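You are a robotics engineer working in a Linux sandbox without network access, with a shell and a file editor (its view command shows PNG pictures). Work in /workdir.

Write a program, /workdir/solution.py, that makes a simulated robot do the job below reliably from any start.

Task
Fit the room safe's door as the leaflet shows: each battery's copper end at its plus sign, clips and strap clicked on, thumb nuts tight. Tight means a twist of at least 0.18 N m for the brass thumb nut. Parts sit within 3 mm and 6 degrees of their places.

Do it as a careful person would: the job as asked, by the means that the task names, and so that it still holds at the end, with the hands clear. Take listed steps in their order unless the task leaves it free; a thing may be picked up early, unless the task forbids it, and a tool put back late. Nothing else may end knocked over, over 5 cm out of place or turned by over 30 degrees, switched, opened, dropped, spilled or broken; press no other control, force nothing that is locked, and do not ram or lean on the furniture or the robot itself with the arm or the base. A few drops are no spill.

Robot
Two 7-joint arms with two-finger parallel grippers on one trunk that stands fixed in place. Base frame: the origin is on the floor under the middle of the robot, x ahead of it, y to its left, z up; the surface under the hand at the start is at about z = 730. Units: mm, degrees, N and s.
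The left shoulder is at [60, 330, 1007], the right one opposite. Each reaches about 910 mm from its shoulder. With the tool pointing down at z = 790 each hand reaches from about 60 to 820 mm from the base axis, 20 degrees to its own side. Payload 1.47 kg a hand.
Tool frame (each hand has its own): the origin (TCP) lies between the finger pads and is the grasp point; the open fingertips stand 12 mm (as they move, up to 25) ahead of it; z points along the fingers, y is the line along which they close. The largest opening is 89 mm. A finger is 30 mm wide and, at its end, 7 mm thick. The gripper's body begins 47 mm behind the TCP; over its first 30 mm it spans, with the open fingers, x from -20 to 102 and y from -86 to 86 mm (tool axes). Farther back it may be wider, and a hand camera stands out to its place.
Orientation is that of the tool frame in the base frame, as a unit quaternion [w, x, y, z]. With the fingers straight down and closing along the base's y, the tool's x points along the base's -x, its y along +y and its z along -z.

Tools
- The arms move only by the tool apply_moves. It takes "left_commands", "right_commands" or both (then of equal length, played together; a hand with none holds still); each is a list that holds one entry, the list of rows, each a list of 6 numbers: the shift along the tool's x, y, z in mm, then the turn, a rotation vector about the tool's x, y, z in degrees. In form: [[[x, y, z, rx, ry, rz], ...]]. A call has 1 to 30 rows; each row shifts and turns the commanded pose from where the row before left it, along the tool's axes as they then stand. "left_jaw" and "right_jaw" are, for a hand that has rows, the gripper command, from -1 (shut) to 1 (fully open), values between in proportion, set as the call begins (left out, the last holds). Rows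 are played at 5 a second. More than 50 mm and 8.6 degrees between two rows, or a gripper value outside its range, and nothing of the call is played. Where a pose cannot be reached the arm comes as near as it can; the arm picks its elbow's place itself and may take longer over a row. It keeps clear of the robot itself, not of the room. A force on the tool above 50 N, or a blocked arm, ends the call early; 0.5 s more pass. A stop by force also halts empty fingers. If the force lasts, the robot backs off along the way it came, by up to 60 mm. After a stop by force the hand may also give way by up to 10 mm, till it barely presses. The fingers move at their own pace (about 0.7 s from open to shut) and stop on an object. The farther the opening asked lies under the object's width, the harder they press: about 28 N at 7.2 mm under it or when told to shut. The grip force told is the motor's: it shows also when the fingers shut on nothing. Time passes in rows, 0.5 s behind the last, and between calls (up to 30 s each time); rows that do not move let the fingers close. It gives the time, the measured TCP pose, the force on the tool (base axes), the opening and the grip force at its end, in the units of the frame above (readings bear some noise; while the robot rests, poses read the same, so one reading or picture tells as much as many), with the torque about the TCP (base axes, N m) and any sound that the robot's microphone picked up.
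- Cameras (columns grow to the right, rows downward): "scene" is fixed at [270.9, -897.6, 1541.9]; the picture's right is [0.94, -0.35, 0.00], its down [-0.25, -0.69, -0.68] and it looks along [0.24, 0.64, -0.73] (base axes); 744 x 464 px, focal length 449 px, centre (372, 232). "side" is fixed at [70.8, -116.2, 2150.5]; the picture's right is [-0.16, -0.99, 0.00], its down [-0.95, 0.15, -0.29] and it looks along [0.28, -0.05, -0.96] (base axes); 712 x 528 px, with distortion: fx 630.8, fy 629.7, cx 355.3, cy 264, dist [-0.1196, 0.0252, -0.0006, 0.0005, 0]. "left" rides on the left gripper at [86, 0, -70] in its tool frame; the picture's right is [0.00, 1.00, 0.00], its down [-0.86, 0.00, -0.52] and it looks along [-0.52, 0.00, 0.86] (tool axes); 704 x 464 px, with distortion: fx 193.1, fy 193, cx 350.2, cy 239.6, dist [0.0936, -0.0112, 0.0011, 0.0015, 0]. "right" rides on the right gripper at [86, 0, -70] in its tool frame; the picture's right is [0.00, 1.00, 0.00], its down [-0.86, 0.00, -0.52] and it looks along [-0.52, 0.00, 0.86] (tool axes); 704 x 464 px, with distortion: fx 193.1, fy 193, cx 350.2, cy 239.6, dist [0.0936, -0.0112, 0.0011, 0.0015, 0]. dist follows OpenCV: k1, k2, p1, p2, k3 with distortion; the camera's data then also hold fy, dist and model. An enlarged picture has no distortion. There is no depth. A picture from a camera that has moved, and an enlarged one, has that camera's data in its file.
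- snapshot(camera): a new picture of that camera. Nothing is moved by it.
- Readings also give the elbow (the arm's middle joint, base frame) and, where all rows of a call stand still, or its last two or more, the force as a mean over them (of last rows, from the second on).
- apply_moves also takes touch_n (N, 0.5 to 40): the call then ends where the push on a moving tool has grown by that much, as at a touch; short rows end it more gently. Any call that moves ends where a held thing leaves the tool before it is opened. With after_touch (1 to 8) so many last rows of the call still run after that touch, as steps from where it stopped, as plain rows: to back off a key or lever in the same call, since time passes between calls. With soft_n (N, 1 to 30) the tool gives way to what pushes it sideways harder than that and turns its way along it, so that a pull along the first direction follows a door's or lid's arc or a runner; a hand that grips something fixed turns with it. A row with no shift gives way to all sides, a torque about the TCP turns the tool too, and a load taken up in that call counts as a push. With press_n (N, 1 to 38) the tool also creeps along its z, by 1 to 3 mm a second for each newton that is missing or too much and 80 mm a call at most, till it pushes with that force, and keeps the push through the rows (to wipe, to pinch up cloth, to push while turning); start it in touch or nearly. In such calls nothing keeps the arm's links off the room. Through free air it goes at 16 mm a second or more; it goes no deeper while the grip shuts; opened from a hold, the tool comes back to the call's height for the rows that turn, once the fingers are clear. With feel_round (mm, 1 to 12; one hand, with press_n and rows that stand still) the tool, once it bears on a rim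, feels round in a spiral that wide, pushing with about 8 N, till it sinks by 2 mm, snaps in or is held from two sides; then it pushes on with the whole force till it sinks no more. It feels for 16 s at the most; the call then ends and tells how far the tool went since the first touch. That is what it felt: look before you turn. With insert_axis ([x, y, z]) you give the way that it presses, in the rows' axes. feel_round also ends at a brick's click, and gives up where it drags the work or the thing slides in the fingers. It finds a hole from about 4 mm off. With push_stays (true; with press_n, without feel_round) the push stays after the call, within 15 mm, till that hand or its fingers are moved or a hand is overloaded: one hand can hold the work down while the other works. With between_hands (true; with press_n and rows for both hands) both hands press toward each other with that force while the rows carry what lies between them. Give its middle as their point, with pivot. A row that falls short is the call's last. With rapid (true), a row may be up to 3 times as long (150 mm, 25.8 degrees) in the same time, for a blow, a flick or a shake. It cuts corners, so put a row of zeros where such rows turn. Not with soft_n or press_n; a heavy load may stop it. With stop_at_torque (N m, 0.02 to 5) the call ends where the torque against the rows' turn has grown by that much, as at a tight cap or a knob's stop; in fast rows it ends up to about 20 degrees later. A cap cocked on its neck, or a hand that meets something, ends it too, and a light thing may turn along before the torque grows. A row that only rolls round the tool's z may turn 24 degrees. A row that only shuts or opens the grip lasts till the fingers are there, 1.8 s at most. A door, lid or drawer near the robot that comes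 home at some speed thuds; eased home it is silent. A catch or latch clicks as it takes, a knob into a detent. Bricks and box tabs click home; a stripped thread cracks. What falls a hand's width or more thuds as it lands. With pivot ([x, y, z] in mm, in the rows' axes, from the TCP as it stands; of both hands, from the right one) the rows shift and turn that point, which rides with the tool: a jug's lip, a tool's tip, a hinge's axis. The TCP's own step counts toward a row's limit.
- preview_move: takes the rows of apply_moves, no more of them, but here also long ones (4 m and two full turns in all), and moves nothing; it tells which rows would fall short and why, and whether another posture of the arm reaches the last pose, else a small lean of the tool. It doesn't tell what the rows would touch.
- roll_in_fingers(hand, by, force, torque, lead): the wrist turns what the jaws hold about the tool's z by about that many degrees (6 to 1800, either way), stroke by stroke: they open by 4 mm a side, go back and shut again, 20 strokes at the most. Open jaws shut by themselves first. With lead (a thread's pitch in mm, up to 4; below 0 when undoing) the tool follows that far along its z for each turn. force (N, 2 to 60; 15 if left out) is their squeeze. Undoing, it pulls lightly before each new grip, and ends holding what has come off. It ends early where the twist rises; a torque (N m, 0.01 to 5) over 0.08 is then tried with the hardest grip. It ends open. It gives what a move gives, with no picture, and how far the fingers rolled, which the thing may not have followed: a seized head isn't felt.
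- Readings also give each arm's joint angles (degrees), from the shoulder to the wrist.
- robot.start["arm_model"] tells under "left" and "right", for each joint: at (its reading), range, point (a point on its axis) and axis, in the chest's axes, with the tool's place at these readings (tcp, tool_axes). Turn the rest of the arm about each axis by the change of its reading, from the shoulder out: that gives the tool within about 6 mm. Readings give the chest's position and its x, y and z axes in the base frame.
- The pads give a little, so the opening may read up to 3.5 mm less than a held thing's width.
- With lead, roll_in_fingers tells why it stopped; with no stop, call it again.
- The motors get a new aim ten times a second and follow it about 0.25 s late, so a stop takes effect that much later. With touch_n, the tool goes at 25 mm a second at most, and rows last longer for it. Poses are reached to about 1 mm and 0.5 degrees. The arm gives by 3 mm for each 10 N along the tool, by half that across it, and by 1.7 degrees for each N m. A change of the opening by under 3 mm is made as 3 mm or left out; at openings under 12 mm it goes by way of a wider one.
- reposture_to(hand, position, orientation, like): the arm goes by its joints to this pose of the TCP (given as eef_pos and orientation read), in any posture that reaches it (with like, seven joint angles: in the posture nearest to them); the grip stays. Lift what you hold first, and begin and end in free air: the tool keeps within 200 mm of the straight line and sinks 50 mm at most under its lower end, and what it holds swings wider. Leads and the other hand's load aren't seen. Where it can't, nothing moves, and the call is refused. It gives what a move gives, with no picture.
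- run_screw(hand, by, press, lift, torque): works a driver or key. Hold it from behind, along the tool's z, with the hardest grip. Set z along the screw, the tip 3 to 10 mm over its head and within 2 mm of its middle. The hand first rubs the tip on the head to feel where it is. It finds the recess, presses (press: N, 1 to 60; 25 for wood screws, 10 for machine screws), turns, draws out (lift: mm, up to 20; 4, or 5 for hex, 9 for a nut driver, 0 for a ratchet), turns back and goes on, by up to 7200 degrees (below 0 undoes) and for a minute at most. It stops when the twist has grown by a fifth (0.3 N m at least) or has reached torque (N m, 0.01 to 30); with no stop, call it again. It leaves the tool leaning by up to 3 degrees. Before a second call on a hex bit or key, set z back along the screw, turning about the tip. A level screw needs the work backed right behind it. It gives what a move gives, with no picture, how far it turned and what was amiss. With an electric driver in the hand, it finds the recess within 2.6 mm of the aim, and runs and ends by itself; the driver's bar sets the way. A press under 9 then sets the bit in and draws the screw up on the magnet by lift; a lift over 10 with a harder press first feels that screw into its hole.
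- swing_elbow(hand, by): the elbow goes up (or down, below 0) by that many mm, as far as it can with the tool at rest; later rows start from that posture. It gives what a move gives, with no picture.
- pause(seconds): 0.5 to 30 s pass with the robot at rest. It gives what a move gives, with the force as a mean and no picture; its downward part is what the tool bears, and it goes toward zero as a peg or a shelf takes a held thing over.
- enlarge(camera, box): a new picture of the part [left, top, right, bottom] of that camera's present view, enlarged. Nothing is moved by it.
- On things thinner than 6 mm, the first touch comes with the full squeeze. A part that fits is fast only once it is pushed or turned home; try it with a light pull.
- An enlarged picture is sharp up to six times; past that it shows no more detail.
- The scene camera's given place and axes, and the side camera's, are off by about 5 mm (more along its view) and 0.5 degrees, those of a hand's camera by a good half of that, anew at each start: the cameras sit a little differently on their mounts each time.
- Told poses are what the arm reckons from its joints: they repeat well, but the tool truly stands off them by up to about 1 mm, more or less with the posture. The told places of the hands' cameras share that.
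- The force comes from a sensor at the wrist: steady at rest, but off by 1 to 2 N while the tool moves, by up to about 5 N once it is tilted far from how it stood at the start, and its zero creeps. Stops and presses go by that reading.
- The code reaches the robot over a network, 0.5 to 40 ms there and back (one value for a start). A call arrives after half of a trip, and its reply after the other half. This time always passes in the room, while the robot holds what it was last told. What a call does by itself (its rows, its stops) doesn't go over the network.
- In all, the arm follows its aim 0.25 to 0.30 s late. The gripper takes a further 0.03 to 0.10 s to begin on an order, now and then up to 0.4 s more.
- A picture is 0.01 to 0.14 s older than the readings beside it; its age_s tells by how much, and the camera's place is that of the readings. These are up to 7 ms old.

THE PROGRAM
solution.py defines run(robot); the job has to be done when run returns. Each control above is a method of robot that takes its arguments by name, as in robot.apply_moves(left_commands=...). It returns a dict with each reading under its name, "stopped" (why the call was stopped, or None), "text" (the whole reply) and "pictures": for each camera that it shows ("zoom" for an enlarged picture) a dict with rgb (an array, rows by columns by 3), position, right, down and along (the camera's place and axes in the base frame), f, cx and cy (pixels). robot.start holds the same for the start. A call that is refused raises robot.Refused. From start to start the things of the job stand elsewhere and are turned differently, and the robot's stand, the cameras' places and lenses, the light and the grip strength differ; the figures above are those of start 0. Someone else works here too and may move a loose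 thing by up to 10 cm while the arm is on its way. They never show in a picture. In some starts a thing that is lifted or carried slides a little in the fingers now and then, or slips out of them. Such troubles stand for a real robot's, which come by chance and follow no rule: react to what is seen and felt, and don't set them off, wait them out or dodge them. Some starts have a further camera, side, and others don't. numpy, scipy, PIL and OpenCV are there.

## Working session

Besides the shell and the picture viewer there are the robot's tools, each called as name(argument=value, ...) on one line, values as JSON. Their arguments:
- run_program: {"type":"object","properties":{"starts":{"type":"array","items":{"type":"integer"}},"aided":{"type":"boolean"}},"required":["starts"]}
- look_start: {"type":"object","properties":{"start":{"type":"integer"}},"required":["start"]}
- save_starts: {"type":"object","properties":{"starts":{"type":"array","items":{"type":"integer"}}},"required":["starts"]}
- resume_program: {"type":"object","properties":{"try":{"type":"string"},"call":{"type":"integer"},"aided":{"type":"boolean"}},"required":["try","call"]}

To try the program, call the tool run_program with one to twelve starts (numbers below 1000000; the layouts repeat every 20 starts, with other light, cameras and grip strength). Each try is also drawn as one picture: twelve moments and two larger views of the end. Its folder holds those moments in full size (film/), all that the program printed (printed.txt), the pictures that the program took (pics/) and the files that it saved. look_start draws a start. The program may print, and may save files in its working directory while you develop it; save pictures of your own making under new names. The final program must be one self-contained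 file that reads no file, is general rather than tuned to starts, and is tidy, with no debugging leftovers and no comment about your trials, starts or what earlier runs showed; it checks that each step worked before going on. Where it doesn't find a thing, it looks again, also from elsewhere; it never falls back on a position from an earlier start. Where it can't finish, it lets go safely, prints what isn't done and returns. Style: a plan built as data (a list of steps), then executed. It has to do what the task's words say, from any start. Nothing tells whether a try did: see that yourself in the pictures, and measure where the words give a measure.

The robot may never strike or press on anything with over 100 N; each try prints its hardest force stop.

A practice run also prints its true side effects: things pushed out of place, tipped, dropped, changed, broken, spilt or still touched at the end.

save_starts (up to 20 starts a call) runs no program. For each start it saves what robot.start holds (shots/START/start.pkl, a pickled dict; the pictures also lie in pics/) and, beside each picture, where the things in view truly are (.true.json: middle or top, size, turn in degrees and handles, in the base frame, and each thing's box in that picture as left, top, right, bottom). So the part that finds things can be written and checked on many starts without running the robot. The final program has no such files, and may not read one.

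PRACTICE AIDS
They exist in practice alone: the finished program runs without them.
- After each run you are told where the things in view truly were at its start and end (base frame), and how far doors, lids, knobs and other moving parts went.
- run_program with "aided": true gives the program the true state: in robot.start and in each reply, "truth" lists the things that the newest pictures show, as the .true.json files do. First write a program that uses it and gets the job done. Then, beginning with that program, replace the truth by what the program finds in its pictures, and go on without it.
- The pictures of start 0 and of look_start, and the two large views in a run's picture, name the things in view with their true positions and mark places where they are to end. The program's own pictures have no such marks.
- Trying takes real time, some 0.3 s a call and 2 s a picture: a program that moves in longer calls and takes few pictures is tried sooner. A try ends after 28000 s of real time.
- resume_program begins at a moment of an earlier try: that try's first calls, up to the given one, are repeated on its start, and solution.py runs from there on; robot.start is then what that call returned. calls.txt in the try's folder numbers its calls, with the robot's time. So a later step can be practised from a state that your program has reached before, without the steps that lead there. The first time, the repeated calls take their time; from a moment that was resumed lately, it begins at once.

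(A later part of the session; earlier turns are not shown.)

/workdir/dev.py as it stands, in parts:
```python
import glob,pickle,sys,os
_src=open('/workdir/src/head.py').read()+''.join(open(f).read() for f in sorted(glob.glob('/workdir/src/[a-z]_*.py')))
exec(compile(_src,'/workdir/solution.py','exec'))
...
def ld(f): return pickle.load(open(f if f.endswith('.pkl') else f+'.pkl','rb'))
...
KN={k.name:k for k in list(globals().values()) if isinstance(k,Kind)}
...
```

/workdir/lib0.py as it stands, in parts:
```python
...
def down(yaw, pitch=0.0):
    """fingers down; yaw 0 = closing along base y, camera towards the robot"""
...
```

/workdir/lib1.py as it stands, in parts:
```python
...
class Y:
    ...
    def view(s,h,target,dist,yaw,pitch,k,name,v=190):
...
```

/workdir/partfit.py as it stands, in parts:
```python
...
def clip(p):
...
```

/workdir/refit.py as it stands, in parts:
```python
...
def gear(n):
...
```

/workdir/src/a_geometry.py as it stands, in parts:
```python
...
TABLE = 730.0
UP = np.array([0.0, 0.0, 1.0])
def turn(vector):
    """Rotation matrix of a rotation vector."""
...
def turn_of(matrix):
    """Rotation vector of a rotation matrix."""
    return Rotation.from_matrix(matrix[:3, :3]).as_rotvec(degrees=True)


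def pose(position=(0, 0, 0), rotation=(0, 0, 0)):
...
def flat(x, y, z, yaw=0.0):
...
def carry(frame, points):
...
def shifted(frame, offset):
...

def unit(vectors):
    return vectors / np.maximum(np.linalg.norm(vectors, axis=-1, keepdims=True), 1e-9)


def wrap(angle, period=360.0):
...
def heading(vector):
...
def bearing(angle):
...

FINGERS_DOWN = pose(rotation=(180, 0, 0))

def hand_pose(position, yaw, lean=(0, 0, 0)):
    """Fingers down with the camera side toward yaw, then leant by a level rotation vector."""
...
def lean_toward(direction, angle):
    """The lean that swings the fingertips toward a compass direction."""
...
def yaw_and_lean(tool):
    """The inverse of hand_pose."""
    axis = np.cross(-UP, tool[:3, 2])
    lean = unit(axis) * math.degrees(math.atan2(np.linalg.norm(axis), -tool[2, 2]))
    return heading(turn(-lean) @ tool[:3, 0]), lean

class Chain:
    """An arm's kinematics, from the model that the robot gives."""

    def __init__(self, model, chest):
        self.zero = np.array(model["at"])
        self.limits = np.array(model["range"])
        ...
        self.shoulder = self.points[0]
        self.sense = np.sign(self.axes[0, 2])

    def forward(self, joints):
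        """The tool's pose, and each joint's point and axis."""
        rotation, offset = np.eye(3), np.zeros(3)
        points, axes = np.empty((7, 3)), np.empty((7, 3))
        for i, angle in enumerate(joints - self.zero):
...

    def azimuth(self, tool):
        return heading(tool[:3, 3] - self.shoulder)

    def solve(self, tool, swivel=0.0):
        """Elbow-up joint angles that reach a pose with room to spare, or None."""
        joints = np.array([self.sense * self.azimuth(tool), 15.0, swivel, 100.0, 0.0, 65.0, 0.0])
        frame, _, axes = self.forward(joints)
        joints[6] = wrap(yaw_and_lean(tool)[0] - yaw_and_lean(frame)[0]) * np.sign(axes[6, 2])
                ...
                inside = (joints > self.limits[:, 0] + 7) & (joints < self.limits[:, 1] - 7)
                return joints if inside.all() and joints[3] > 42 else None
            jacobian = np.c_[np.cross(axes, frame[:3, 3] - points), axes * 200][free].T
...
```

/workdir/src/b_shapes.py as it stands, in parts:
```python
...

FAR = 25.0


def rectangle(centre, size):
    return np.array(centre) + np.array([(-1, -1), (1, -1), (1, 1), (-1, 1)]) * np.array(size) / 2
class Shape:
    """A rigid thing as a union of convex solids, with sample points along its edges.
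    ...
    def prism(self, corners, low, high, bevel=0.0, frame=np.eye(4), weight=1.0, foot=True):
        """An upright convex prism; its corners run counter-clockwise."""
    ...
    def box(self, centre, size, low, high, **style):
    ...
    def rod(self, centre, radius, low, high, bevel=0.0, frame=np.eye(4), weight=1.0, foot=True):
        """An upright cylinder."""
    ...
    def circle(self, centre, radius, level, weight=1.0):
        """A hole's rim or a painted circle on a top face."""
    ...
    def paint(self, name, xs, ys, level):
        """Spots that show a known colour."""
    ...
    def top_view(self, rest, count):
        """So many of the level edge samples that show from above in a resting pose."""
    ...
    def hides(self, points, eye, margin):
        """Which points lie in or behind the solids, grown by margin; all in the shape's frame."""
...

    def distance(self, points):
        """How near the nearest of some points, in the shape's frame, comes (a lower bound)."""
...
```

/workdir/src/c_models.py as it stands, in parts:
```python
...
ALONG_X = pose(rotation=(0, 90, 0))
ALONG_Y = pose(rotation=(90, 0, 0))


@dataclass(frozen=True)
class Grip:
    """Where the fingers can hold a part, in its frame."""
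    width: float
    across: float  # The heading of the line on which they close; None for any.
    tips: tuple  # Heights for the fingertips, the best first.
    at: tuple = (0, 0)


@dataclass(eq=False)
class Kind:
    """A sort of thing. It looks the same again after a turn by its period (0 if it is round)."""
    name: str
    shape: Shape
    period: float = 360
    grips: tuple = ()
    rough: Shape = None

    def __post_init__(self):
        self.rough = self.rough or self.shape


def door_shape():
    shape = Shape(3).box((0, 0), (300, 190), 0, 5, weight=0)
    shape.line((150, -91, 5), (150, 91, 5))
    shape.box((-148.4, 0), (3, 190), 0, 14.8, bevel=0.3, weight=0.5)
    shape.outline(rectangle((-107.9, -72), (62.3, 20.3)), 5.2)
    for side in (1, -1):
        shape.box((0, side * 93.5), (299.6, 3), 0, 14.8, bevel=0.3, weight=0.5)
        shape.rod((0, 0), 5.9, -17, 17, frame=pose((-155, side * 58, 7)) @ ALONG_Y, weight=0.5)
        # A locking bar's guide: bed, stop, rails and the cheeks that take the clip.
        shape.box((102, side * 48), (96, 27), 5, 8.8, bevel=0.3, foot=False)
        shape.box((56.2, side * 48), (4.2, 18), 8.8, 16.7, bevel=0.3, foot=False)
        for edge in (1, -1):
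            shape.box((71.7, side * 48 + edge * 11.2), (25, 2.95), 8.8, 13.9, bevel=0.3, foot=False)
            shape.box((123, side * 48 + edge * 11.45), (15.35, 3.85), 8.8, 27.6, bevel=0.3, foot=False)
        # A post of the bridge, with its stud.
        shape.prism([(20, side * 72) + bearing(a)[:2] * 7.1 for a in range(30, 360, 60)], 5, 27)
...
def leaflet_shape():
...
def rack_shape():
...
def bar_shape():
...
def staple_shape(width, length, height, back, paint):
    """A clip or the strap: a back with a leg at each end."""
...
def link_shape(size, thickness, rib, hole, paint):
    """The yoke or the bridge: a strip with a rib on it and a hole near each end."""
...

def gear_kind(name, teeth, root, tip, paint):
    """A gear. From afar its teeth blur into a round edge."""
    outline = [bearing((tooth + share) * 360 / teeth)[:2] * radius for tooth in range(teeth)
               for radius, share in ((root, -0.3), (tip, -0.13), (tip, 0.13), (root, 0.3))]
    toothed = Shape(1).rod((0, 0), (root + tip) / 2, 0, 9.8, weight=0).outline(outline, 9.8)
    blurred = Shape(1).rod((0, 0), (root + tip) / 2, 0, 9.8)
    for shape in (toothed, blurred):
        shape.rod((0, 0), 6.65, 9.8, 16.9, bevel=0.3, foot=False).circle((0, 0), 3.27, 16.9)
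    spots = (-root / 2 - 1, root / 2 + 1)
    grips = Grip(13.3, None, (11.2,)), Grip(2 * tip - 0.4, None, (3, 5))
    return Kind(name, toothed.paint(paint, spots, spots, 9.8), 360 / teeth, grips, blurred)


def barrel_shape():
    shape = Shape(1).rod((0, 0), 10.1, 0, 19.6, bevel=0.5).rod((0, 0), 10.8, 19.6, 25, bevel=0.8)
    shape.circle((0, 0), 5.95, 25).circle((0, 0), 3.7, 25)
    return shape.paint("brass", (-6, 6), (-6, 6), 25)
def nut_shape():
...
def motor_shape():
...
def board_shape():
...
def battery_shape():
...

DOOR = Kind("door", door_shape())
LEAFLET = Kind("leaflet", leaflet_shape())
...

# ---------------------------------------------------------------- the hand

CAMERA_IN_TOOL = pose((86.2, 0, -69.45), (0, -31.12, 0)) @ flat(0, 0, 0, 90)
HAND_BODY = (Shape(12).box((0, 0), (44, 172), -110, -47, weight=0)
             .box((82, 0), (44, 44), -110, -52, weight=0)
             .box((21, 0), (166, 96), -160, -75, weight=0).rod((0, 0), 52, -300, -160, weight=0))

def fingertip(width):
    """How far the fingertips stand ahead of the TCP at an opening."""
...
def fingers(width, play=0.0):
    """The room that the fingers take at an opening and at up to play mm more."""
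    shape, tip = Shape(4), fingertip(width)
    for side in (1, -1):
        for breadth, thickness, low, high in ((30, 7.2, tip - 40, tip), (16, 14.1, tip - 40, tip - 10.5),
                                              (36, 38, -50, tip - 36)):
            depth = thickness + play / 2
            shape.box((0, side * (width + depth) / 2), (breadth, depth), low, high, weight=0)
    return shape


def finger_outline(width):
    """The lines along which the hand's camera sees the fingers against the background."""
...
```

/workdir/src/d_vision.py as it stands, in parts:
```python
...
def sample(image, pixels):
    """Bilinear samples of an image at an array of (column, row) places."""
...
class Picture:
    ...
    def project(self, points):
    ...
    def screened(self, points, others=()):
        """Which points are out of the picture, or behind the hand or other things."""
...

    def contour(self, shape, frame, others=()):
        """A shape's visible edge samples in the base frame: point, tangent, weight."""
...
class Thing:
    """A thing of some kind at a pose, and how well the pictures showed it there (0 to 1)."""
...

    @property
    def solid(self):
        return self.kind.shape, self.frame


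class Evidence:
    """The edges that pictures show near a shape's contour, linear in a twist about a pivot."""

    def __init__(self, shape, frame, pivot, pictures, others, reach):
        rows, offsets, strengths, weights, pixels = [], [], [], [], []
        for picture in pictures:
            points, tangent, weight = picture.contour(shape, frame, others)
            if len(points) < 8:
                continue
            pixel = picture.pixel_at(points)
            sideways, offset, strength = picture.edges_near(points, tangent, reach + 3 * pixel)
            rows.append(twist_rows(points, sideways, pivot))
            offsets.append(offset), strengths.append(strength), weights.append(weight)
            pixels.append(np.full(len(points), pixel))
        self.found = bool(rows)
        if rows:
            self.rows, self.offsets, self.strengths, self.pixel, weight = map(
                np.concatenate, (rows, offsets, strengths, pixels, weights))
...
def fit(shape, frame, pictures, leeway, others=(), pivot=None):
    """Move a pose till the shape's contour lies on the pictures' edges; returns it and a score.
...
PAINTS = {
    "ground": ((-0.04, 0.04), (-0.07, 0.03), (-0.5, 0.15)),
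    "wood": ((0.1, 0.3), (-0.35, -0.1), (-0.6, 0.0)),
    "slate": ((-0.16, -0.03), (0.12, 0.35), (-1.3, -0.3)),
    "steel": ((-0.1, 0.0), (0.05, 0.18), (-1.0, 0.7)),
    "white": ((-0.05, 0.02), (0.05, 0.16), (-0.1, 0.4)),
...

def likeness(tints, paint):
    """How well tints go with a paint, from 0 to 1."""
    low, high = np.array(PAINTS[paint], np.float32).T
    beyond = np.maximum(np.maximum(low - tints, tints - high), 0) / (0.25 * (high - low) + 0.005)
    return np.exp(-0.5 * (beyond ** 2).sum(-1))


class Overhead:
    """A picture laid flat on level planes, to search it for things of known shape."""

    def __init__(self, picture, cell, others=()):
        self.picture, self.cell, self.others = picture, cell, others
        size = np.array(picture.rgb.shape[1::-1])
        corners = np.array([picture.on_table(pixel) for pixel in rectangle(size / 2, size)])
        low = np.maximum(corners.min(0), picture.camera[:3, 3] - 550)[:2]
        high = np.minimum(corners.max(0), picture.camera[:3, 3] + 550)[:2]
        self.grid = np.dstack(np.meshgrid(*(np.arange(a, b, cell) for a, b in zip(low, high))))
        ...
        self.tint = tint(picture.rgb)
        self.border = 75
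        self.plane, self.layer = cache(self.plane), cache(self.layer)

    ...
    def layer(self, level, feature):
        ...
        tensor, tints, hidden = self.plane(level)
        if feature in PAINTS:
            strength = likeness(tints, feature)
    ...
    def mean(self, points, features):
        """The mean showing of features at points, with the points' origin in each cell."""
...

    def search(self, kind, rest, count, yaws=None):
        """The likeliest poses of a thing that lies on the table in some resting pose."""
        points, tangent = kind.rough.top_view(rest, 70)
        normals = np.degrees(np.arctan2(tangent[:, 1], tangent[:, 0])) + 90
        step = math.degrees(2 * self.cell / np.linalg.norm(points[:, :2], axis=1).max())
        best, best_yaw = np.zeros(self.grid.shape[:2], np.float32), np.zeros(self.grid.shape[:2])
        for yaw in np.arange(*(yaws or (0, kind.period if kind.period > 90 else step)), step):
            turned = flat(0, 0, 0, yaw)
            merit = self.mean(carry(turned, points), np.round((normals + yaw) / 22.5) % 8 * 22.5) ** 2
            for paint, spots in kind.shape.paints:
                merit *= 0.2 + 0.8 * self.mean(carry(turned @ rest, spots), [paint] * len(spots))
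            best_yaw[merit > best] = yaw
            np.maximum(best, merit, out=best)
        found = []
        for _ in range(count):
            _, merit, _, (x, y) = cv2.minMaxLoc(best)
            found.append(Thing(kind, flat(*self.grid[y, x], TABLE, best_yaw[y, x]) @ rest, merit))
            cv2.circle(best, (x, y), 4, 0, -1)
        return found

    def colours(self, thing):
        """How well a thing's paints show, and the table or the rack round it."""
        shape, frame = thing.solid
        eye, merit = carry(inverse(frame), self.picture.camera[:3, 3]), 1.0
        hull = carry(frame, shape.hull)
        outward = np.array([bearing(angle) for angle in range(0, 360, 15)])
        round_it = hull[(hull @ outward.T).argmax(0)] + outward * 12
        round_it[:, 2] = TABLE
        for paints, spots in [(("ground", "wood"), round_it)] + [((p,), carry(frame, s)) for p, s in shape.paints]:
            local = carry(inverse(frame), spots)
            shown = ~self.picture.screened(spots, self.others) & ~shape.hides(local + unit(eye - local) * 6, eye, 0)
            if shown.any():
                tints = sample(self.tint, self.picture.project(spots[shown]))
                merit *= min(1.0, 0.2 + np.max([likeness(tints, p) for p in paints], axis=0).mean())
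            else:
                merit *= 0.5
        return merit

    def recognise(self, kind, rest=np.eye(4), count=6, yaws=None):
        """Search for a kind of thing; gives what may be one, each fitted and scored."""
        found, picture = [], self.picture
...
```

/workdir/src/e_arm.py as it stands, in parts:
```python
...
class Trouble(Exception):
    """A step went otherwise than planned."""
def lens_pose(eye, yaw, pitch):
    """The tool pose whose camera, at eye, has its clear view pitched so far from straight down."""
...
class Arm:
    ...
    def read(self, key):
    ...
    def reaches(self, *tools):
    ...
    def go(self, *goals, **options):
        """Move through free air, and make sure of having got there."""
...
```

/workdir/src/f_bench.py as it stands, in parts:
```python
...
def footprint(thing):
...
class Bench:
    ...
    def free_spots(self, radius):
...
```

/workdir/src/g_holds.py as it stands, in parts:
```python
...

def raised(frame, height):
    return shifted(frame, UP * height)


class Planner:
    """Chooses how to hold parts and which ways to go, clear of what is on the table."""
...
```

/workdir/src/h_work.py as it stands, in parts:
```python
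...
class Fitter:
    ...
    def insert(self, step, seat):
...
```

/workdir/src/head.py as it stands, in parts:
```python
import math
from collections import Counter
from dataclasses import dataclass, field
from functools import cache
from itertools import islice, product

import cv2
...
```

```bash
cd /workdir && cp -r src tmp/src_v1 && python - <<'E'
s=open('src/c_models.py').read()
def rep(a,b):
    global s
    assert a in s,a
    s=s.replace(a,b)
def between(a,b,new):
    global s
    i=s.index(a); j=s.index(b,i)
    s=s[:i]+new+s[j:]
between("ALONG_Y = pose","def door_shape",'''ALONG_Y = pose(rotation=(90, 0, 0))

# Lines on which the fingers may close.
BY_X, BY_Y, BY_Z = np.eye(3)[:, None]
ROUND_Z = np.array([bearing(angle) for angle in range(0, 180, 30)])
ROUND_X = np.array([np.roll(bearing(angle), 1) for angle in range(0, 180, 15)])


@dataclass(eq=False)
class Grip:
    """Where the fingers can hold a part, in its frame."""
    width: float
    lines: np.ndarray
    at: tuple
    past: tuple  # How far the fingertips may go beyond that point, the best first.


@dataclass(eq=False)
class Kind:
    """A sort of thing. It looks the same again after a turn by its period (0 if it is round)."""
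    name: str
    shape: Shape
    period: float = 360
    grips: tuple = ()
    falls: tuple = ()  # The turns by which it may lie otherwise than upright.
    rough: Shape = None  # How it looks from afar.

    def __post_init__(self):
        self.rough = self.rough or self.shape
        self.middle = (self.rough.hull.min(0) + self.rough.hull.max(0)) / 2
        self.size = float(np.linalg.norm(self.rough.hull - self.middle, axis=1).max())
        self.rests = [self.resting(pose(rotation=fall)) for fall in ((0, 0, 0), *self.falls)]

    def resting(self, turned):
        """The pose, turned so, in which it stands on z = 0 with its middle over the origin."""
        x, y, _ = carry(turned, self.middle)
        return shifted(turned, (-x, -y, -carry(turned, self.rough.hull)[:, 2].min()))


''')
between("def gear_kind","def barrel_shape",'''def gear_kind(name, teeth, root, tip, paint):
    """A gear. From afar its teeth blur into a round edge."""
    toothed = Shape(1).rod((0, 0), root, 0, 10, weight=0)
    for tooth in range(teeth):
        toothed.prism([(root - 0.3, -1.45), (tip, -0.72), (tip, 0.72), (root - 0.3, 1.45)], 0, 10,
                      frame=flat(0, 0, 0, tooth * 360 / teeth))
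    blurred = Shape(1).rod((0, 0), (root + tip) / 2, 0, 10)
    spots = (-root / 2 - 1, root / 2 + 1)
    for shape in (toothed, blurred):
        shape.rod((0, 0), 6.65, 10, 17, bevel=0.3, foot=False).circle((0, 0), 3.27, 17)
        shape.paint(paint, spots, spots, 10)
    grips = Grip(13.3, ROUND_Z, (0, 0, 14), (2.8,)), Grip(2 * tip - 0.4, ROUND_Z, (0, 0, 5), (2, 0))
    return Kind(name, toothed, 360 / teeth, grips, (OVER, ON_SIDE), blurred)


''')
between('DOOR = Kind(','# ---------------------------------------------------------------- the hand','''OVER, ON_SIDE, ON_LEFT, ON_RIGHT = (180, 0, 0), (0, 90, 0), (-90, 0, 0), (90, 0, 0)

DOOR = Kind("door", door_shape())
LEAFLET = Kind("leaflet", leaflet_shape())
RACK = Kind("battery rack", rack_shape(), 180)
BAR = Kind("locking bar", bar_shape(), 360, (
    Grip(18, BY_Y, (-22, 0, 9), (3,)), Grip(18, BY_Y, (-42, 0, 9), (2,)),
    Grip(18, ROUND_X, (-3, 0, 9), (3.5,)), Grip(18, BY_Y, (22, 0, 9), (5,))), (ON_LEFT, ON_RIGHT))
CLIP = Kind("clip", staple_shape(15.3, 33.6, 15.4, 5.25, "red"), 180, (
    Grip(33.6, BY_Y, (0, 0, 8), (4, 1, -2)), Grip(15.3, BY_X, (0, 0, 12.8), (2.3, 7))),
    (ON_SIDE, OVER, ON_LEFT))
YOKE = Kind("yoke", link_shape((21.4, 119.5), 3.9, (14, 39.7), 48, "brass"), 180, (
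    Grip(14, BY_X, (0, 0, 11), (5, 1)), Grip(39.7, BY_Y, (0, 0, 11), (5, 1)),
    *(Grip(14, BY_X, (0, y, 11), (5, 1)) for y in (-12, 12)),
    Grip(21.4, BY_X, (0, 0, 2), (4,)), Grip(17, BY_Z, (0, 0, 8.5), (2,))), ((0, 106, 0), OVER))
BARREL = Kind("key barrel", barrel_shape(), 0, (
    Grip(21.6, ROUND_Z, (0, 0, 21), (8, 4)), Grip(20.2, ROUND_Z, (0, 0, 10), (2, -2))),
    ((0, 88, 0), OVER))
MOTOR = Kind("motor", motor_shape(), 360, (
    *(Grip(24, BY_Y, (x, 0, 10), (3, 0)) for x in (-19, -29, -10)),
    Grip(20, BY_Z, (-20, 0, 10), (2,))), (ON_LEFT, ON_RIGHT))
SMALL_GEAR = gear_kind("small gear", 15, 11.6, 14.0, "blue")
LARGE_GEAR = gear_kind("large gear", 28, 22.55, 24.9, "ivory")
BOARD = Kind("circuit board", board_shape(), 360, (
    Grip(16, BY_Y, (0, 0, 14), (3.5,)), Grip(19.8, BY_X, (0, 0, 14), (3.5,)),
    Grip(44, BY_Y, (0, 0, 1), (5,))), (OVER,))
BATTERY = Kind("battery", battery_shape(), 360, (
    Grip(50, BY_X, (0, 0, 7), (1,)), *(Grip(14, BY_Y, (x, 0, 7), (4.5, 2)) for x in (0, -16, 16))))
STRAP = Kind("strap", staple_shape(18, 95.1, 13.8, 4, "white"), 180, (
    *(Grip(18, BY_X, (0, y, 12), (3, 6)) for y in (0, -20, 20, -36, 36)),
    Grip(4, BY_Z, (0, 0, 11.8), (0,))), (ON_SIDE, OVER))
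BRIDGE = Kind("gear bridge", link_shape((23.2, 167.1), 3.75, (12, 55.3), 72, "steel"), 180, (
    Grip(12, BY_X, (0, 0, 11), (4.5, 1)), Grip(55.3, BY_Y, (0, 0, 11), (4.5, 1)),
    *(Grip(12, BY_X, (0, y, 11), (4.5, 1)) for y in (-18, 18)),
    Grip(23.2, BY_X, (0, 0, 2), (4,)), Grip(17, BY_Z, (0, 0, 8.5), (2,))), ((0, 113, 0), OVER))
NUT = Kind("thumb nut", nut_shape(), 0, (Grip(25.2, ROUND_Z, (0, 0, 8.5), (5, 2.5, -1)),), (OVER, ON_SIDE))


''')
between('HAND_BODY = ','def fingertip','''HAND_BODY = (Shape(12).box((0, 0), (58, 108), -100, -45, weight=0)
             .box((0, 0), (76, 108), -170, -100, weight=0).rod((0, 0), 52, -300, -170, weight=0)
             .box((-46, 0), (28, 38), -124, -78, weight=0).box((55, 0), (44, 16), -135, -85, weight=0)
             .box((91, 0), (42, 38), -102, -60, weight=0))


''')
between('    shape, tip = Shape(4), fingertip(width)','def finger_outline','''    shape, tip = Shape(4), fingertip(width)
    for side, (breadth, thickness, back, front) in product((1, -1), (
            (30, 7.2, 42, 0), (16, 14.1, 42, 10.5), (32, 22, 52, 38), (32, 38, 66, 50), (16, 53, 95, 62))):
        depth = thickness + play / 2
        shape.box((0, side * (width + depth) / 2), (breadth, depth), tip - back, tip - front, weight=0)
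    return shape


''')
open('src/c_models.py','w').write(s)

s=open('src/a_geometry.py').read()
rep('''def unit(vectors):''','''def raised(frame, height):
    return shifted(frame, UP * height)


def unit(vectors):''')
rep('''FINGERS_DOWN = ''','''def slant(vectors):
    """The angle between directions and straight up."""
    return np.degrees(np.arccos(np.clip(vectors[..., 2], -1, 1)))


def righting(vector):
    """The shortest turn that brings a direction straight up."""
    return unit(np.cross(vector, UP)) * slant(vector)


def turned_about(point, rotation, frame):
    return pose(point, rotation) @ shifted(frame, -point)


FINGERS_DOWN = ''')
between('''    axis = np.cross(-UP, tool[:3, 2])''','''    return heading(turn(-lean)''','''    lean = -righting(-tool[:3, 2])
''')
rep('''        self.sense = np.sign(self.axes[0, 2])
''','''        self.sense = np.sign(self.axes[0, 2])
        tool, points, _ = self.forward(np.array([0, 0, 0, self.LEAST_BEND, 0, 0, 0]))
        wrist = carry(inverse(tool), points[5])
        self.hand, self.crank = -wrist[2], math.hypot(*wrist[:2])
        self.span = np.linalg.norm(points[5] - self.shoulder)
''')
rep('''    """An arm's kinematics, from the model that the robot gives."""
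''','''    """An arm's kinematics, from the model that the robot gives."""

    LEAST_BEND = 42
''')
rep("joints[3] > 42","joints[3] > self.LEAST_BEND")
between("    def azimuth","    def solve",'''    def azimuth(self, tools):
        out = tools[..., :3, 3] - self.shoulder
        return np.degrees(np.arctan2(out[..., 1], out[..., 0]))

    def wrist_turn(self, tools):
        """How far the camera side is turned from pointing away from the shoulder."""
        side, ahead = tools[..., :3, 0], tools[..., :3, 2]
        level = side[..., :2] + ahead[..., :2] * side[..., 2:] / np.maximum(1 - ahead[..., 2:], 1e-6)
        return wrap(np.degrees(np.arctan2(level[..., 1], level[..., 0])) - self.azimuth(tools))

    def slack(self, tools):
        """About how much farther the arm could stretch."""
        ahead = tools[..., :3, 2]
        out = tools[..., :3, 3] - ahead * self.hand - self.shoulder
        crank = unit(out - ahead * (out * ahead).sum(-1, keepdims=True)) * self.crank
        return self.span - np.linalg.norm(out - crank, axis=-1)

''')
rep("def solve(self, tool, swivel=0.0):","def solve(self, tool):")
rep("""        joints = np.array([self.sense * self.azimuth(tool), 15.0, swivel, 100.0, 0.0, 65.0, 0.0])
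""","""        if self.slack(tool) < 0:
            return None
        joints = np.array([self.sense * self.azimuth(tool), 15.0, 0.0, 100.0, 0.0, 65.0, 0.0])
""")
rep('''    return Rotation.from_matrix(matrix[:3, :3]).as_rotvec(degrees=True)''','''    return Rotation.from_matrix(matrix[:3, :3]).as_rotvec(degrees=True)''')
open('src/a_geometry.py','w').write(s)
E
python - <<'E'
import sys; sys.path.insert(0,'/workdir')
from dev import *
import time
s=ld('/workdir/shots/0/start.pkl'); ch=Chain(s['arm_model']['right'],pose((0,0,1007)))
print(ch.hand,ch.crank,ch.span)
rng=np.random.default_rng(0); n=0;ok=0;bad=[];t=time.time()
for _ in range(600):
    T=hand_pose((rng.uniform(200,850),rng.uniform(-800,200),rng.uniform(750,820)),rng.uniform(-180,180),lean_toward(rng.uniform(0,360),rng.uniform(0,55)))
    assert abs(wrap(ch.wrist_turn(T)-(yaw_and_lean(T)[0]-ch.azimuth(T))))<1e-6
    if ch.slack(T)>0 and abs(ch.wrist_turn(T))<140:
        n+=1; j=ch.solve(T)
        if j is not None: ok+=1
        else: bad.append((ch.slack(T).round(),slant(-T[:3,2]).round(),wrap(heading(T[:3,2])-ch.azimuth(T)).round(),ch.wrist_turn(T).round()))
print(n,ok,(time.time()-t)/n); print(np.array(bad))
for k in KN.values(): print(k.name,k.middle,round(k.size),len(k.shape.hull),len(k.shape.edges),len(k.shape.solids))
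E
```

```text
246.8181077018694 76.11351786498494 639.8972325678474
341 314 0.001453131874285835
[[ 298.   36. -111. -127.]
 [ 492.   22.   49.   99.]
 [ 531.   32.  -32.   53.]
 [ 570.   25.   -1.   27.]
 [ 481.   13.  -94.  -33.]
 [ 474.   37.   -1.  -75.]
 [ 156.   41.   -5.  -26.]
 [ 540.   42.   29.  -75.]
 [ 517.   23.   32.  -90.]
 [ 573.   46.   29.  -19.]
 [ 244.   42.   68.  117.]
 [ 476.   36.  102.  120.]
 [ 553.    8.  -92.   35.]
 [ 488.    8.  -65.  -99.]
 [ 480.   36.    8.  -19.]
 [ 503.    5.  123.  -52.]
 [ 518.   27.  -48.   16.]
 [ 502.   41.  -22.  -60.]
 [  80.   55.   86.  124.]
 [ 530.   15.    8. -121.]
 [ 606.   27.   31. -102.]
 [ 600.   41.  -36.   56.]
 [ 403.   48.   78.   94.]
 [ 532.   49.  -40.   -2.]
 [ 359.   37.  -22.  -50.]
 [ 445.   22.   24.  109.]
 [ 608.   20.   23.   -6.]]
door [-5.45  0.   20.25] 183 5686 3303 43
leaflet [106.5   0.  133. ] 271 3564 444 1
battery rack [0.   0.   4.75] 72 742 584 9
locking bar [-0.2   0.   15.15] 57 732 317 3
clip [0.  0.  7.7] 20 178 328 3
yoke [0.  0.  8.5] 61 284 518 2
key barrel [ 0.   0.  12.5] 17 216 368 2
motor [-0.38  0.   10.  ] 41 476 430 4
small gear [0.  0.  8.5] 15 372 975 17
large gear [0.  0.  8.5] 25 628 1755 30
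circuit board [0. 0. 9.] 37 288 696 4
battery [-0.1  0.   7. ] 26 192 248 2
strap [0.  0.  6.9] 49 270 548 3
gear bridge [0.  0.  8.5] 85 372 670 2
thumb nut [0.  0.  6.8] 14 120 198 2
```

```bash
cd /workdir && for s in 14 13 5 2; do grep -h -E "^STEP|  down|  push" runs/011_start$s/printed.txt | awk '/^STEP/{printf "\n%s:", $3$4; next}{gsub(/[\[\]]/," "); if($1=="down") printf " %s",$4; else printf " p%s=%s%s",$2,$5,($0~/snap/?"*":"")}' | sed 's/[0-9.]*:/:/' | tr '\n' ' '; echo; echo; done; python mont.py tmp/m.png 4 0.55 $(for i in 1 3 6 9 10 13 16 18; do echo shots/$i/pics/000_scene.png; done)
```

```text
 lockingbar: 0.47 lockingbar: -0.07 clip: 0.7 p12=-0.8* clip: 0.59 p12=-0.51* yoke: 0.89 keybarrel: 8.57 motor: 0.28 smallgear: 0.2 largegear: 1.27 circuitboard: 0.33 battery: 4.96 battery: 5.71 battery: 5.52 battery: 5.14 strap: 4.42 p12=4.52 p15=4.52 p18=3.82* gearbridge: 0.23 thumbnut: 6.64 thumbnut: thumbnut: 6.76

 lockingbar: 0.6 lockingbar: 1.41 clip: 0.8 p12=-0.5* clip: -0.74 yoke: -0.7 keybarrel: 8.42 motor: -0. smallgear: 0.24 largegear: 0.9 circuitboard: 0.22 battery: 4.9 battery: 4.32 battery: 5.66 battery: 5.03 strap: strap: gearbridge: -0.01 thumbnut: 6.14 thumbnut: thumbnut: 5.7

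 lockingbar: 0.96 lockingbar: -1.18 clip: 0.89 p12=-0.32* clip: 1.09 p12=-0.4* yoke: 0.68 keybarrel: 8.55 motor: 0.17 smallgear: 0.06 largegear: 1.02 circuitboard: -0.07 battery: 3.63 battery: 3.73 battery: battery: battery: 9.08 strap: 7.12 p12=7.11 p15=5.42 p18=5.31 p21=5.3 p24=5.19 p28=0.51 gearbridge: -0.44 thumbnut: 6.25 thumbnut: thumbnut: 5.87

 lockingbar: 0.75 lockingbar: 0.36 clip: 1.05 p12=1.05 p15=-0.05* clip: 1.25 p12=-0.35* yoke: 0.4 keybarrel: 8.21 motor: motor: smallgear: 0.5 largegear: 0.92 circuitboard: 0.2 battery: 3.79 battery: 4.9 battery: 4.48 battery: 3.67 strap: 4.45 p12=4.55 p15=4.56 p18=3.45* gearbridge: -0.79 thumbnut: 7.43 thumbnut: thumbnut:
```

View /workdir/tmp/m.png

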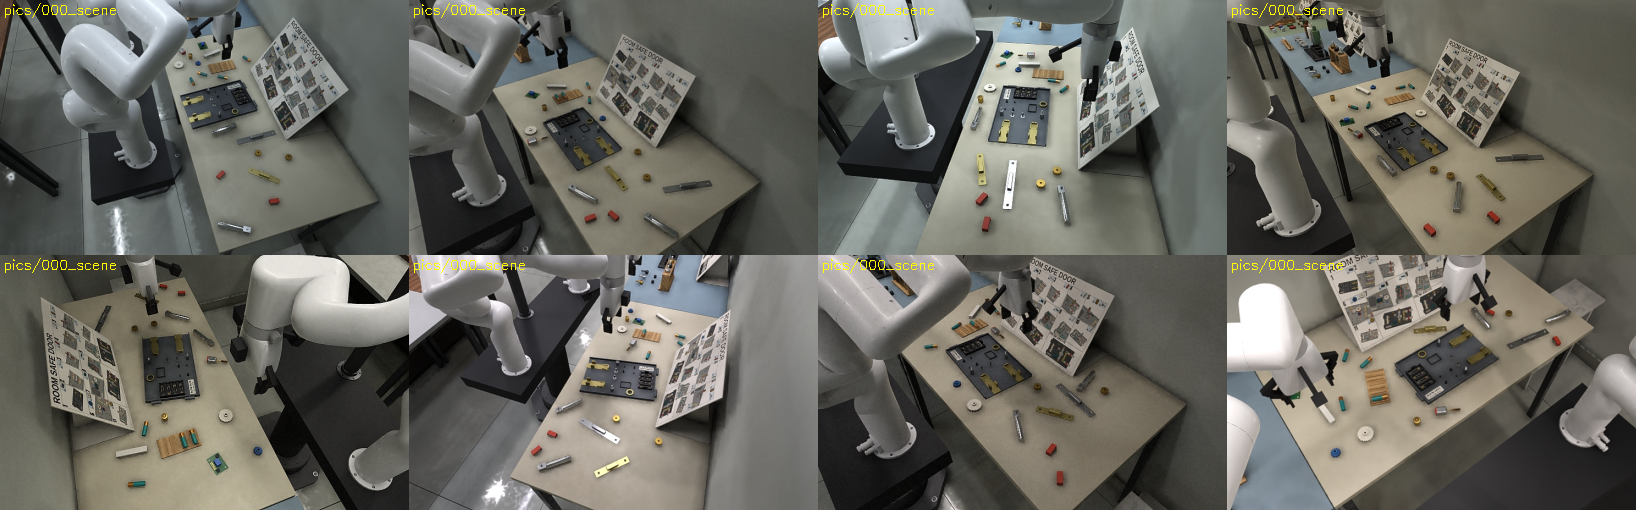

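```bash
cd /workdir && python - <<'E'
def rep(a,b):
    global s
    assert a in s,a
    s=s.replace(a,b)
def between(a,b,new):
    global s
    i=s.index(a); j=s.index(b,i) if b else len(s)
    s=s[:i]+new+s[j:]
s=open('src/b_shapes.py').read()
rep("FAR = 25.0\n\n\n","")
between("    def distance(self",None,'''    @cached_property
    def corners(self):
        """The corners of the box round it, the lowest first and the highest last."""
        return np.array(list(product(*zip(self.hull.min(0), self.hull.max(0)))))

    def contains(self, points, gap):
        """Whether any of some points, in the shape's frame, lies within about gap of it."""
        points = points[((points > self.corners[0] - gap) & (points < self.corners[-1] + gap)).all(1)]
        return len(points) > 0 and any((points @ planes[:, :3].T - planes[:, 3]).max(1).min() < gap
                                       for planes in self.solids)


def collides(shape, frame, obstacles, gap):
    """Whether a shape at a pose comes within gap of any of a list of (shape, frame)."""
    for other, there in obstacles:
        between = inverse(there) @ frame
        box = carry(between, shape.corners)
        if (box.min(0) < other.corners[-1] + gap).all() and (box.max(0) > other.corners[0] - gap).all():
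            if (other.contains(carry(between, shape.hull), gap)
                    or shape.contains(carry(inverse(between), other.hull), gap)):
                return True
    return False


def lowest(shape, frame):
    return float((shape.hull @ frame[2, :3]).min() + frame[2, 3])
''')
open('src/b_shapes.py','w').write(s)
s=open('src/head.py').read()
rep("from functools import cache","from functools import cache, cached_property")
rep("dataclass, field","dataclass")
open('src/head.py','w').write(s)

s=open('src/d_vision.py').read()
between("    @property\n    def solid","class Evidence",'''    @property
    def solid(self):
        return self.kind.rough, self.frame

    @property
    def middle(self):
        return carry(self.frame, self.kind.middle)

    @property
    def tilt(self):
        return float(slant(self.frame[:3, 2]))

    def surround(self, gap):
        """Points on the table, so far outside its footprint."""
        hull = carry(self.frame, self.kind.rough.hull)
        outward = np.array([bearing(angle) for angle in range(0, 360, 15)])
        points = hull[(hull @ outward.T).argmax(0)] + outward * gap
        points = np.vstack([points, (points + np.roll(points, 1, 0))[::3] / 2])
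        return np.c_[points[:, :2], np.full(len(points), TABLE)]


''')
rep('''    "ground": ((-0.04''','''    "table": ((-0.04''')
between("def likeness","class Overhead",'''def likeness(tints, paint):
    """How well tints go with a paint, from 0 to 1. The ground is the table or the wooden rack."""
    if paint == "ground":
        return np.maximum(likeness(tints, "table"), likeness(tints, "wood"))
    low, high = np.array(PAINTS[paint], np.float32).T
    beyond = np.maximum(np.maximum(low - tints, tints - high), 0) / (0.25 * (high - low) + 0.005)
    return np.exp(-0.5 * (beyond ** 2).sum(-1))


''')
rep('''    def __init__(self, picture, cell, others=()):
        self.picture, self.cell, self.others = picture, cell, others
''','''    def __init__(self, picture, cell, others=(), point=None, radius=550):
        self.picture, self.cell, self.others = picture, cell, others
        point = picture.camera[:3, 3] if point is None else point
''')
rep("np.maximum(corners.min(0), picture.camera[:3, 3] - 550)[:2]","np.maximum(corners.min(0), point - radius)[:2]")
rep("np.minimum(corners.max(0), picture.camera[:3, 3] + 550)[:2]","np.minimum(corners.max(0), point + radius)[:2]")
rep("        self.border = 75\n","        self.border = 110\n")
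rep("        if feature in PAINTS:","        if isinstance(feature, str):")
between("    def search(self",None,'''    def search(self, kind, rest, count, yaws=None):
        """The likeliest poses of a thing in some resting pose, given over the table's level."""
        points, tangent = kind.rough.top_view(rest, 70)
        normals = np.degrees(np.arctan2(tangent[:, 1], tangent[:, 0])) + 90
        paints = [(paint, carry(rest, spots)) for paint, spots in kind.rough.paints]
        if lowest(kind.rough, rest) < 1 and kind.grips:
            paints.append(("ground", Thing(kind, rest).surround(12) - UP * TABLE))
        period = kind.period if abs(rest[2, 2]) > 0.99 else 360
        step = math.degrees(2 * self.cell / np.linalg.norm(points[:, :2], axis=1).max())
        best, best_yaw = np.zeros(self.grid.shape[:2], np.float32), np.zeros(self.grid.shape[:2])
        for yaw in np.arange(*(yaws or (0, period if period > 90 else step)), step):
            turned = flat(0, 0, 0, yaw)
            merit = self.mean(carry(turned, points), np.round((normals + yaw) / 22.5) % 8 * 22.5) ** 2
            for paint, spots in paints:
                merit *= 0.2 + 0.8 * self.mean(carry(turned, spots), [paint] * len(spots))
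            best_yaw[merit > best] = yaw
            np.maximum(best, merit, out=best)
        found = []
        for _ in range(count):
            _, merit, _, (x, y) = cv2.minMaxLoc(best)
            found.append(Thing(kind, flat(*self.grid[y, x], TABLE, best_yaw[y, x]) @ rest, merit))
            cv2.circle(best, (x, y), 4, 0, -1)
        return found

    def colours(self, thing):
        """How well a thing's paints show, and the ground round it if it lies on that."""
        shape, frame = thing.solid
        eye, merit = carry(inverse(frame), self.picture.camera[:3, 3]), 1.0
        paints = [(paint, carry(frame, spots)) for paint, spots in shape.paints]
        if lowest(shape, frame) < TABLE + 3:
            paints.append(("ground", thing.surround(12)))
        for paint, spots in paints:
            local = carry(inverse(frame), spots)
            shown = ~self.picture.screened(spots, self.others)
            shown &= ~shape.hides(local + unit(eye - local) * 6, eye, 0)
            if shown.any():
                merit *= min(1.0, 0.2 + likeness(sample(self.tint, self.picture.project(spots[shown])), paint).mean())
            else:
                merit *= 0.5
        return merit

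    def judge(self, thing, shift, turning):
        """Fit a thing to the picture, within so many mm and degrees, and score it."""
        picture, shape = self.picture, thing.kind.rough
        turning *= thing.kind.period > 90 or abs(thing.frame[2, 2]) < 0.99
        thing.frame, score = fit(shape, thing.frame, [picture], (shift, shift, 1, 0.3, 0.3, turning),
                                 self.others, pose(thing.middle))
        thing.score = score * self.colours(thing) * min(1.0, 0.3 + picture.shows(thing, self.others))
        return thing

    def recognise(self, kind, rest=np.eye(4), count=6, yaws=None):
        """Search for a kind of thing; gives what may be one, each fitted and scored."""
        return [self.judge(thing, 2 * self.cell, 10 / self.cell)
                for thing in self.search(kind, rest, count, yaws) if thing.score > 0.1]
''')
rep('''    def contour(self, shape, frame, others=()):''','''    def shows(self, thing, others=()):
        """The share of a thing that is in view."""
        return 1 - self.screened(carry(thing.frame, thing.kind.rough.edges[::2, :3]), others).mean()

    def contour(self, shape, frame, others=()):''')
open('src/d_vision.py','w').write(s)
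E
cat > src/g_holds.py <<'E'


# ---------------------------------------------------------------- choosing holds and ways

CRUISE = 60.0  # The hand and its load travel this high over the table.
RELEASE = 4.5  # The fingers open by this much to let go.
MOST_LEAN = 58.0


@dataclass(eq=False)
class Hold:
    """A way to hold a part: the tool's pose in the part's frame, and the opening."""
    kind: Kind
    tool: np.ndarray
    width: float
    cost: float
    centred: bool

    @property
    def lean(self):
        """How far the tool leans while the part is upright."""
        return float(slant(-self.tool[:3, 2]))

    @cached_property
    def possible(self):
        """Whether the hand meets the part with nothing but the pads."""
        part = [(self.kind.rough, np.eye(4))]
        return not (collides(fingers(self.width + 2, 14), self.tool, part, 0.2)
                    or collides(HAND_BODY, self.tool, part, 3))

    @cached_property
    def release(self):
        """The part's most upright pose over z = 0 that the hand allows, and what it is short of."""
        axis = unit(righting(-self.tool[:3, 2]))
        for tilt in np.arange(max(0.0, self.lean - MOST_LEAN), self.lean + 5, 5):
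            frame = self.kind.resting(pose(rotation=axis * tilt))
            drop = max(0.0, 1.5 - lowest(fingers(self.width, 8), frame @ self.tool))
            if drop < 8 and lowest(HAND_BODY, raised(frame, drop) @ self.tool) > 8:
                return raised(frame, drop), tilt + 4 * drop
        return np.eye(4), math.inf


@cache
def holds(kind):
    """All holds of a kind, and their tool poses as one array."""
    found = []
    for rank, grip in enumerate(kind.grips):
        for line, sense, lean in product(grip.lines, (1, -1), range(-180, 180, 10)):
            straight = -UP if abs(line[2]) < 1e-6 else np.cross(line, (1, 0, 0))
            ahead = turn(line * lean) @ straight
            tool = pose(grip.at)
            tool[:3, :3] = np.c_[np.cross(line * sense, ahead), line * sense, ahead]
            for (level, past), aside in product(enumerate(grip.past), (0, 8, -8)):
                offset = tool[:3, :3] @ (aside, 0, past - fingertip(grip.width))
                found.append(Hold(kind, shifted(tool, offset), grip.width,
                                  6 * rank + 3 * level + abs(aside) / 2, aside == 0))
    return found, np.array([hold.tool for hold in found])


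def alike(kind, frame):
    """The poses in which a thing looks as it does in this one."""
    period = kind.period or 30
    return [frame @ flat(0, 0, 0, turns * period) for turns in range(round(360 / period))]


def backed(tool, distance):
    return shifted(tool, -tool[:3, 2] * distance)


def strain(arm, tools):
    """How awkward each of an array of tool poses is for an arm; infinite if out of the question."""
    lean, twist, slack = slant(-tools[..., :3, 2]), arm.chain.wrist_turn(tools), arm.chain.slack(tools)
    cost = lean / 2 + 30 * np.abs(tools[..., 2, 1]) + np.abs(twist) / 60 + np.maximum(40 - slack, 0) / 8
    return np.where((lean > MOST_LEAN) | (np.abs(twist) > 135) | (slack < 0), np.inf, cost)


@dataclass(eq=False)
class Move:
    """A plan to take a part, with the fingers opened by play beyond it, to a pose."""
    arm: Arm
    part: Thing
    hold: Hold
    play: float
    goal: np.ndarray
    cost: float


class Planner:
    """Chooses how to hold parts and which ways to go, clear of what is on the table."""

    def __init__(self, bench, arms):
        self.bench, self.arms = bench, arms

    def has_room(self, arm, tool, width, play, gap, but=None):
        """Whether an arm can bring its fingers to a pose, opened by play beyond a width."""
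        shape, solids = fingers(width, play), self.bench.solids(but)
        return (lowest(shape, tool) > TABLE + min(gap, 1.0) and lowest(HAND_BODY, tool) > TABLE + 7
                and self.clears_leaflet(tool, width + play, 8)
                and not collides(shape, tool, solids, gap) and not collides(HAND_BODY, tool, solids, 5)
                and arm.reaches(tool, self.cruising(backed(tool, 28))))

    def clears_leaflet(self, tool, width, gap, load=None):
        leaflet = [self.bench.leaflet.solid]
        return not (collides(HAND_BODY, tool, leaflet, gap)
                    or collides(fingers(round(width)), tool, leaflet, gap - 4)
                    or load and collides(load.kind.rough, tool @ load.frame, leaflet, gap - 4))

    def play_to_take(self, arm, part, frame, hold):
        """How far beyond the part's width the fingers can open to take it; 0 if they can't."""
        best = 0
        for play, gap in ((5, 0.7), (9, 1.0), (14, 2.5)):
            if not (self.has_room(arm, frame @ hold.tool, hold.width, play, gap, part) and hold.possible):
                break
            best = play
        return best

    def cheapest(self, part, frame, further, finish):
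        """The cheapest Move of a part from a pose, or None.

        further(arm, tools) bounds from below what each hold adds to the cost after the pick, and
        finish(arm, hold) gives the goal and its further cost, or None.
        """
        all_holds, tools = holds(part.kind)
        options, best = [], None
        for arm in self.arms:
            costs = [hold.cost for hold in all_holds] + strain(arm, frame @ tools) + further(arm, tools)
            options += [(costs[i], arm, all_holds[i]) for i in np.flatnonzero(np.isfinite(costs))]
        for cost, arm, hold in sorted(options, key=lambda option: option[0]):
            if best and cost >= best.cost:
                break
            play = self.play_to_take(arm, part, frame, hold)
            ending = play and finish(arm, hold)
            if ending:
                move = Move(arm, part, hold, play, ending[0], cost + ending[1] + (14 - play) / 2)
                best = move if not best or move.cost < best.cost else best
        return best

    def direct(self, part, frame, seat, most_lean):
        """The best Move that takes a part from a pose to its seat, or None."""
        seats = np.array(alike(part.kind, seat))

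        def further(arm, tools):
            placing = strain(arm, seats[:, None] @ tools).min(0)
            return np.where(slant(-tools[:, :3, 2]) > most_lean + 0.1, np.inf, placing)

        def finish(arm, hold):
            costs = strain(arm, seats @ hold.tool)
            for i in np.argsort(costs)[:np.isfinite(costs).sum() * (hold.centred or most_lean > 0)]:
                if self.has_room(arm, seats[i] @ hold.tool, hold.width, RELEASE, 0.3, part):
                    return seats[i], costs[i] - costs.min()
            return None

        return self.cheapest(part, frame, further, finish)

    def ferry(self, part, seat, most_lean):
        """The best Move that sets a part down where, or how, it is better to take; or None."""
        def further(arm, tools):
            lean = slant(-tools[:, :3, 2])
            return lean / 2 + 2 * np.maximum(lean - MOST_LEAN, 0)

        def finish(arm, hold):
            rest, shortfall = hold.release
            if shortfall > max(40, part.tilt - 55):
                return None
            for frame in islice(self.places(arm, part, rest, hold.tool, hold.width), 8):
                if shortfall > 0 or self.direct(part, frame, seat, most_lean):
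                    return frame, 2 * (shortfall - max(hold.lean - MOST_LEAN, 0))
            return None

        return self.cheapest(part, part.frame, further, finish)

    def places(self, arm, part, rest, tool, width):
        """Free poses on the table for a held part, handy ones first. The tool is in its frame."""
        spots = self.bench.free_spots(min(part.kind.size + 15, 35), part)
        frames = np.array([flat(x, y, TABLE, yaw) @ rest for x, y in spots for yaw in range(0, 360, 45)])
        stretch = np.linalg.norm(frames[:, :2, 3] - self.arms[-1].chain.shoulder[:2], axis=1)
        costs = (strain(arm, frames @ tool) + np.maximum(stretch - 600, 0) / 8
                 + np.linalg.norm(frames[:, :3, 3] - part.middle, axis=1) / 40)
        solids, tried = self.bench.solids(part), Counter()
        for i in np.argsort(costs)[:np.isfinite(costs).sum()]:
            patch = tuple(frames[i, :2, 3] // 60)
            if (tried[patch] < 2 and not collides(part.kind.rough, frames[i], solids, 15)
                    and self.clears_leaflet(frames[i] @ tool, width, 30)
                    and self.has_room(arm, frames[i] @ tool, width, 10, 5, part)):
                tried[patch] += 1
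                yield frames[i]

    def views(self, point, distance):
        """Arms and tool poses whose cameras look at a point from so far, the handiest first."""
        options = []
        for arm, yaw, pitch in product(self.arms, range(0, 360, 30), (-12, -28, 24)):
            tool = lens_pose(point + turn(lean_toward(yaw, pitch)) @ UP * distance, yaw, pitch)
            options.append((float(strain(arm, tool)) + 4 * arm.parked, arm, tool))
        for cost, arm, tool in sorted(options, key=lambda option: option[0]):
            if math.isfinite(cost) and self.has_room(arm, tool, 60, 0, 10):
                yield arm, tool

    @staticmethod
    def cruising(tool, load=None):
        """A pose, raised if need be till the hand and its load clear everything low."""
        low = min(lowest(fingers(20), tool), lowest(HAND_BODY, tool),
                  lowest(load.kind.rough, tool @ load.frame) if load else math.inf)
        return raised(tool, max(0.0, TABLE + CRUISE - low))

    def route(self, arm, goal):
        """Poses that lead to a goal: up, across (round the leaflet if need be) and down."""
        first, last = self.cruising(arm.aim, arm.load), self.cruising(goal, arm.load)
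        away, width = -self.bench.leaflet.frame[:3, 0], arm.read("width")
        for gap, (out, back) in product((20, 6, 0), sorted(product((0, 70, 150, 260), repeat=2), key=sum)):
            way = [first, shifted(first, away * out), shifted(last, away * back), last]
            legs = [tool for a, b in zip(way, way[1:]) for tool in arm.between(a, b, 25)]
            legs = [tool for tool in legs if not (np.allclose(tool, first) or np.allclose(tool, last))]
            low = [TABLE + CRUISE - 8 > lowest(HAND_BODY, tool) for tool in legs]
            if not any(low) and all(self.clears_leaflet(tool, width, gap, arm.load) and arm.reaches(tool)
                                    for tool in legs):
                way = [arm.aim, *way, goal]
                return [b for a, b in zip(way, way[1:]) if not np.allclose(a, b, atol=1e-3)] or [goal]
        raise Trouble("there is no free way")
E
```

```text
(no output)
```

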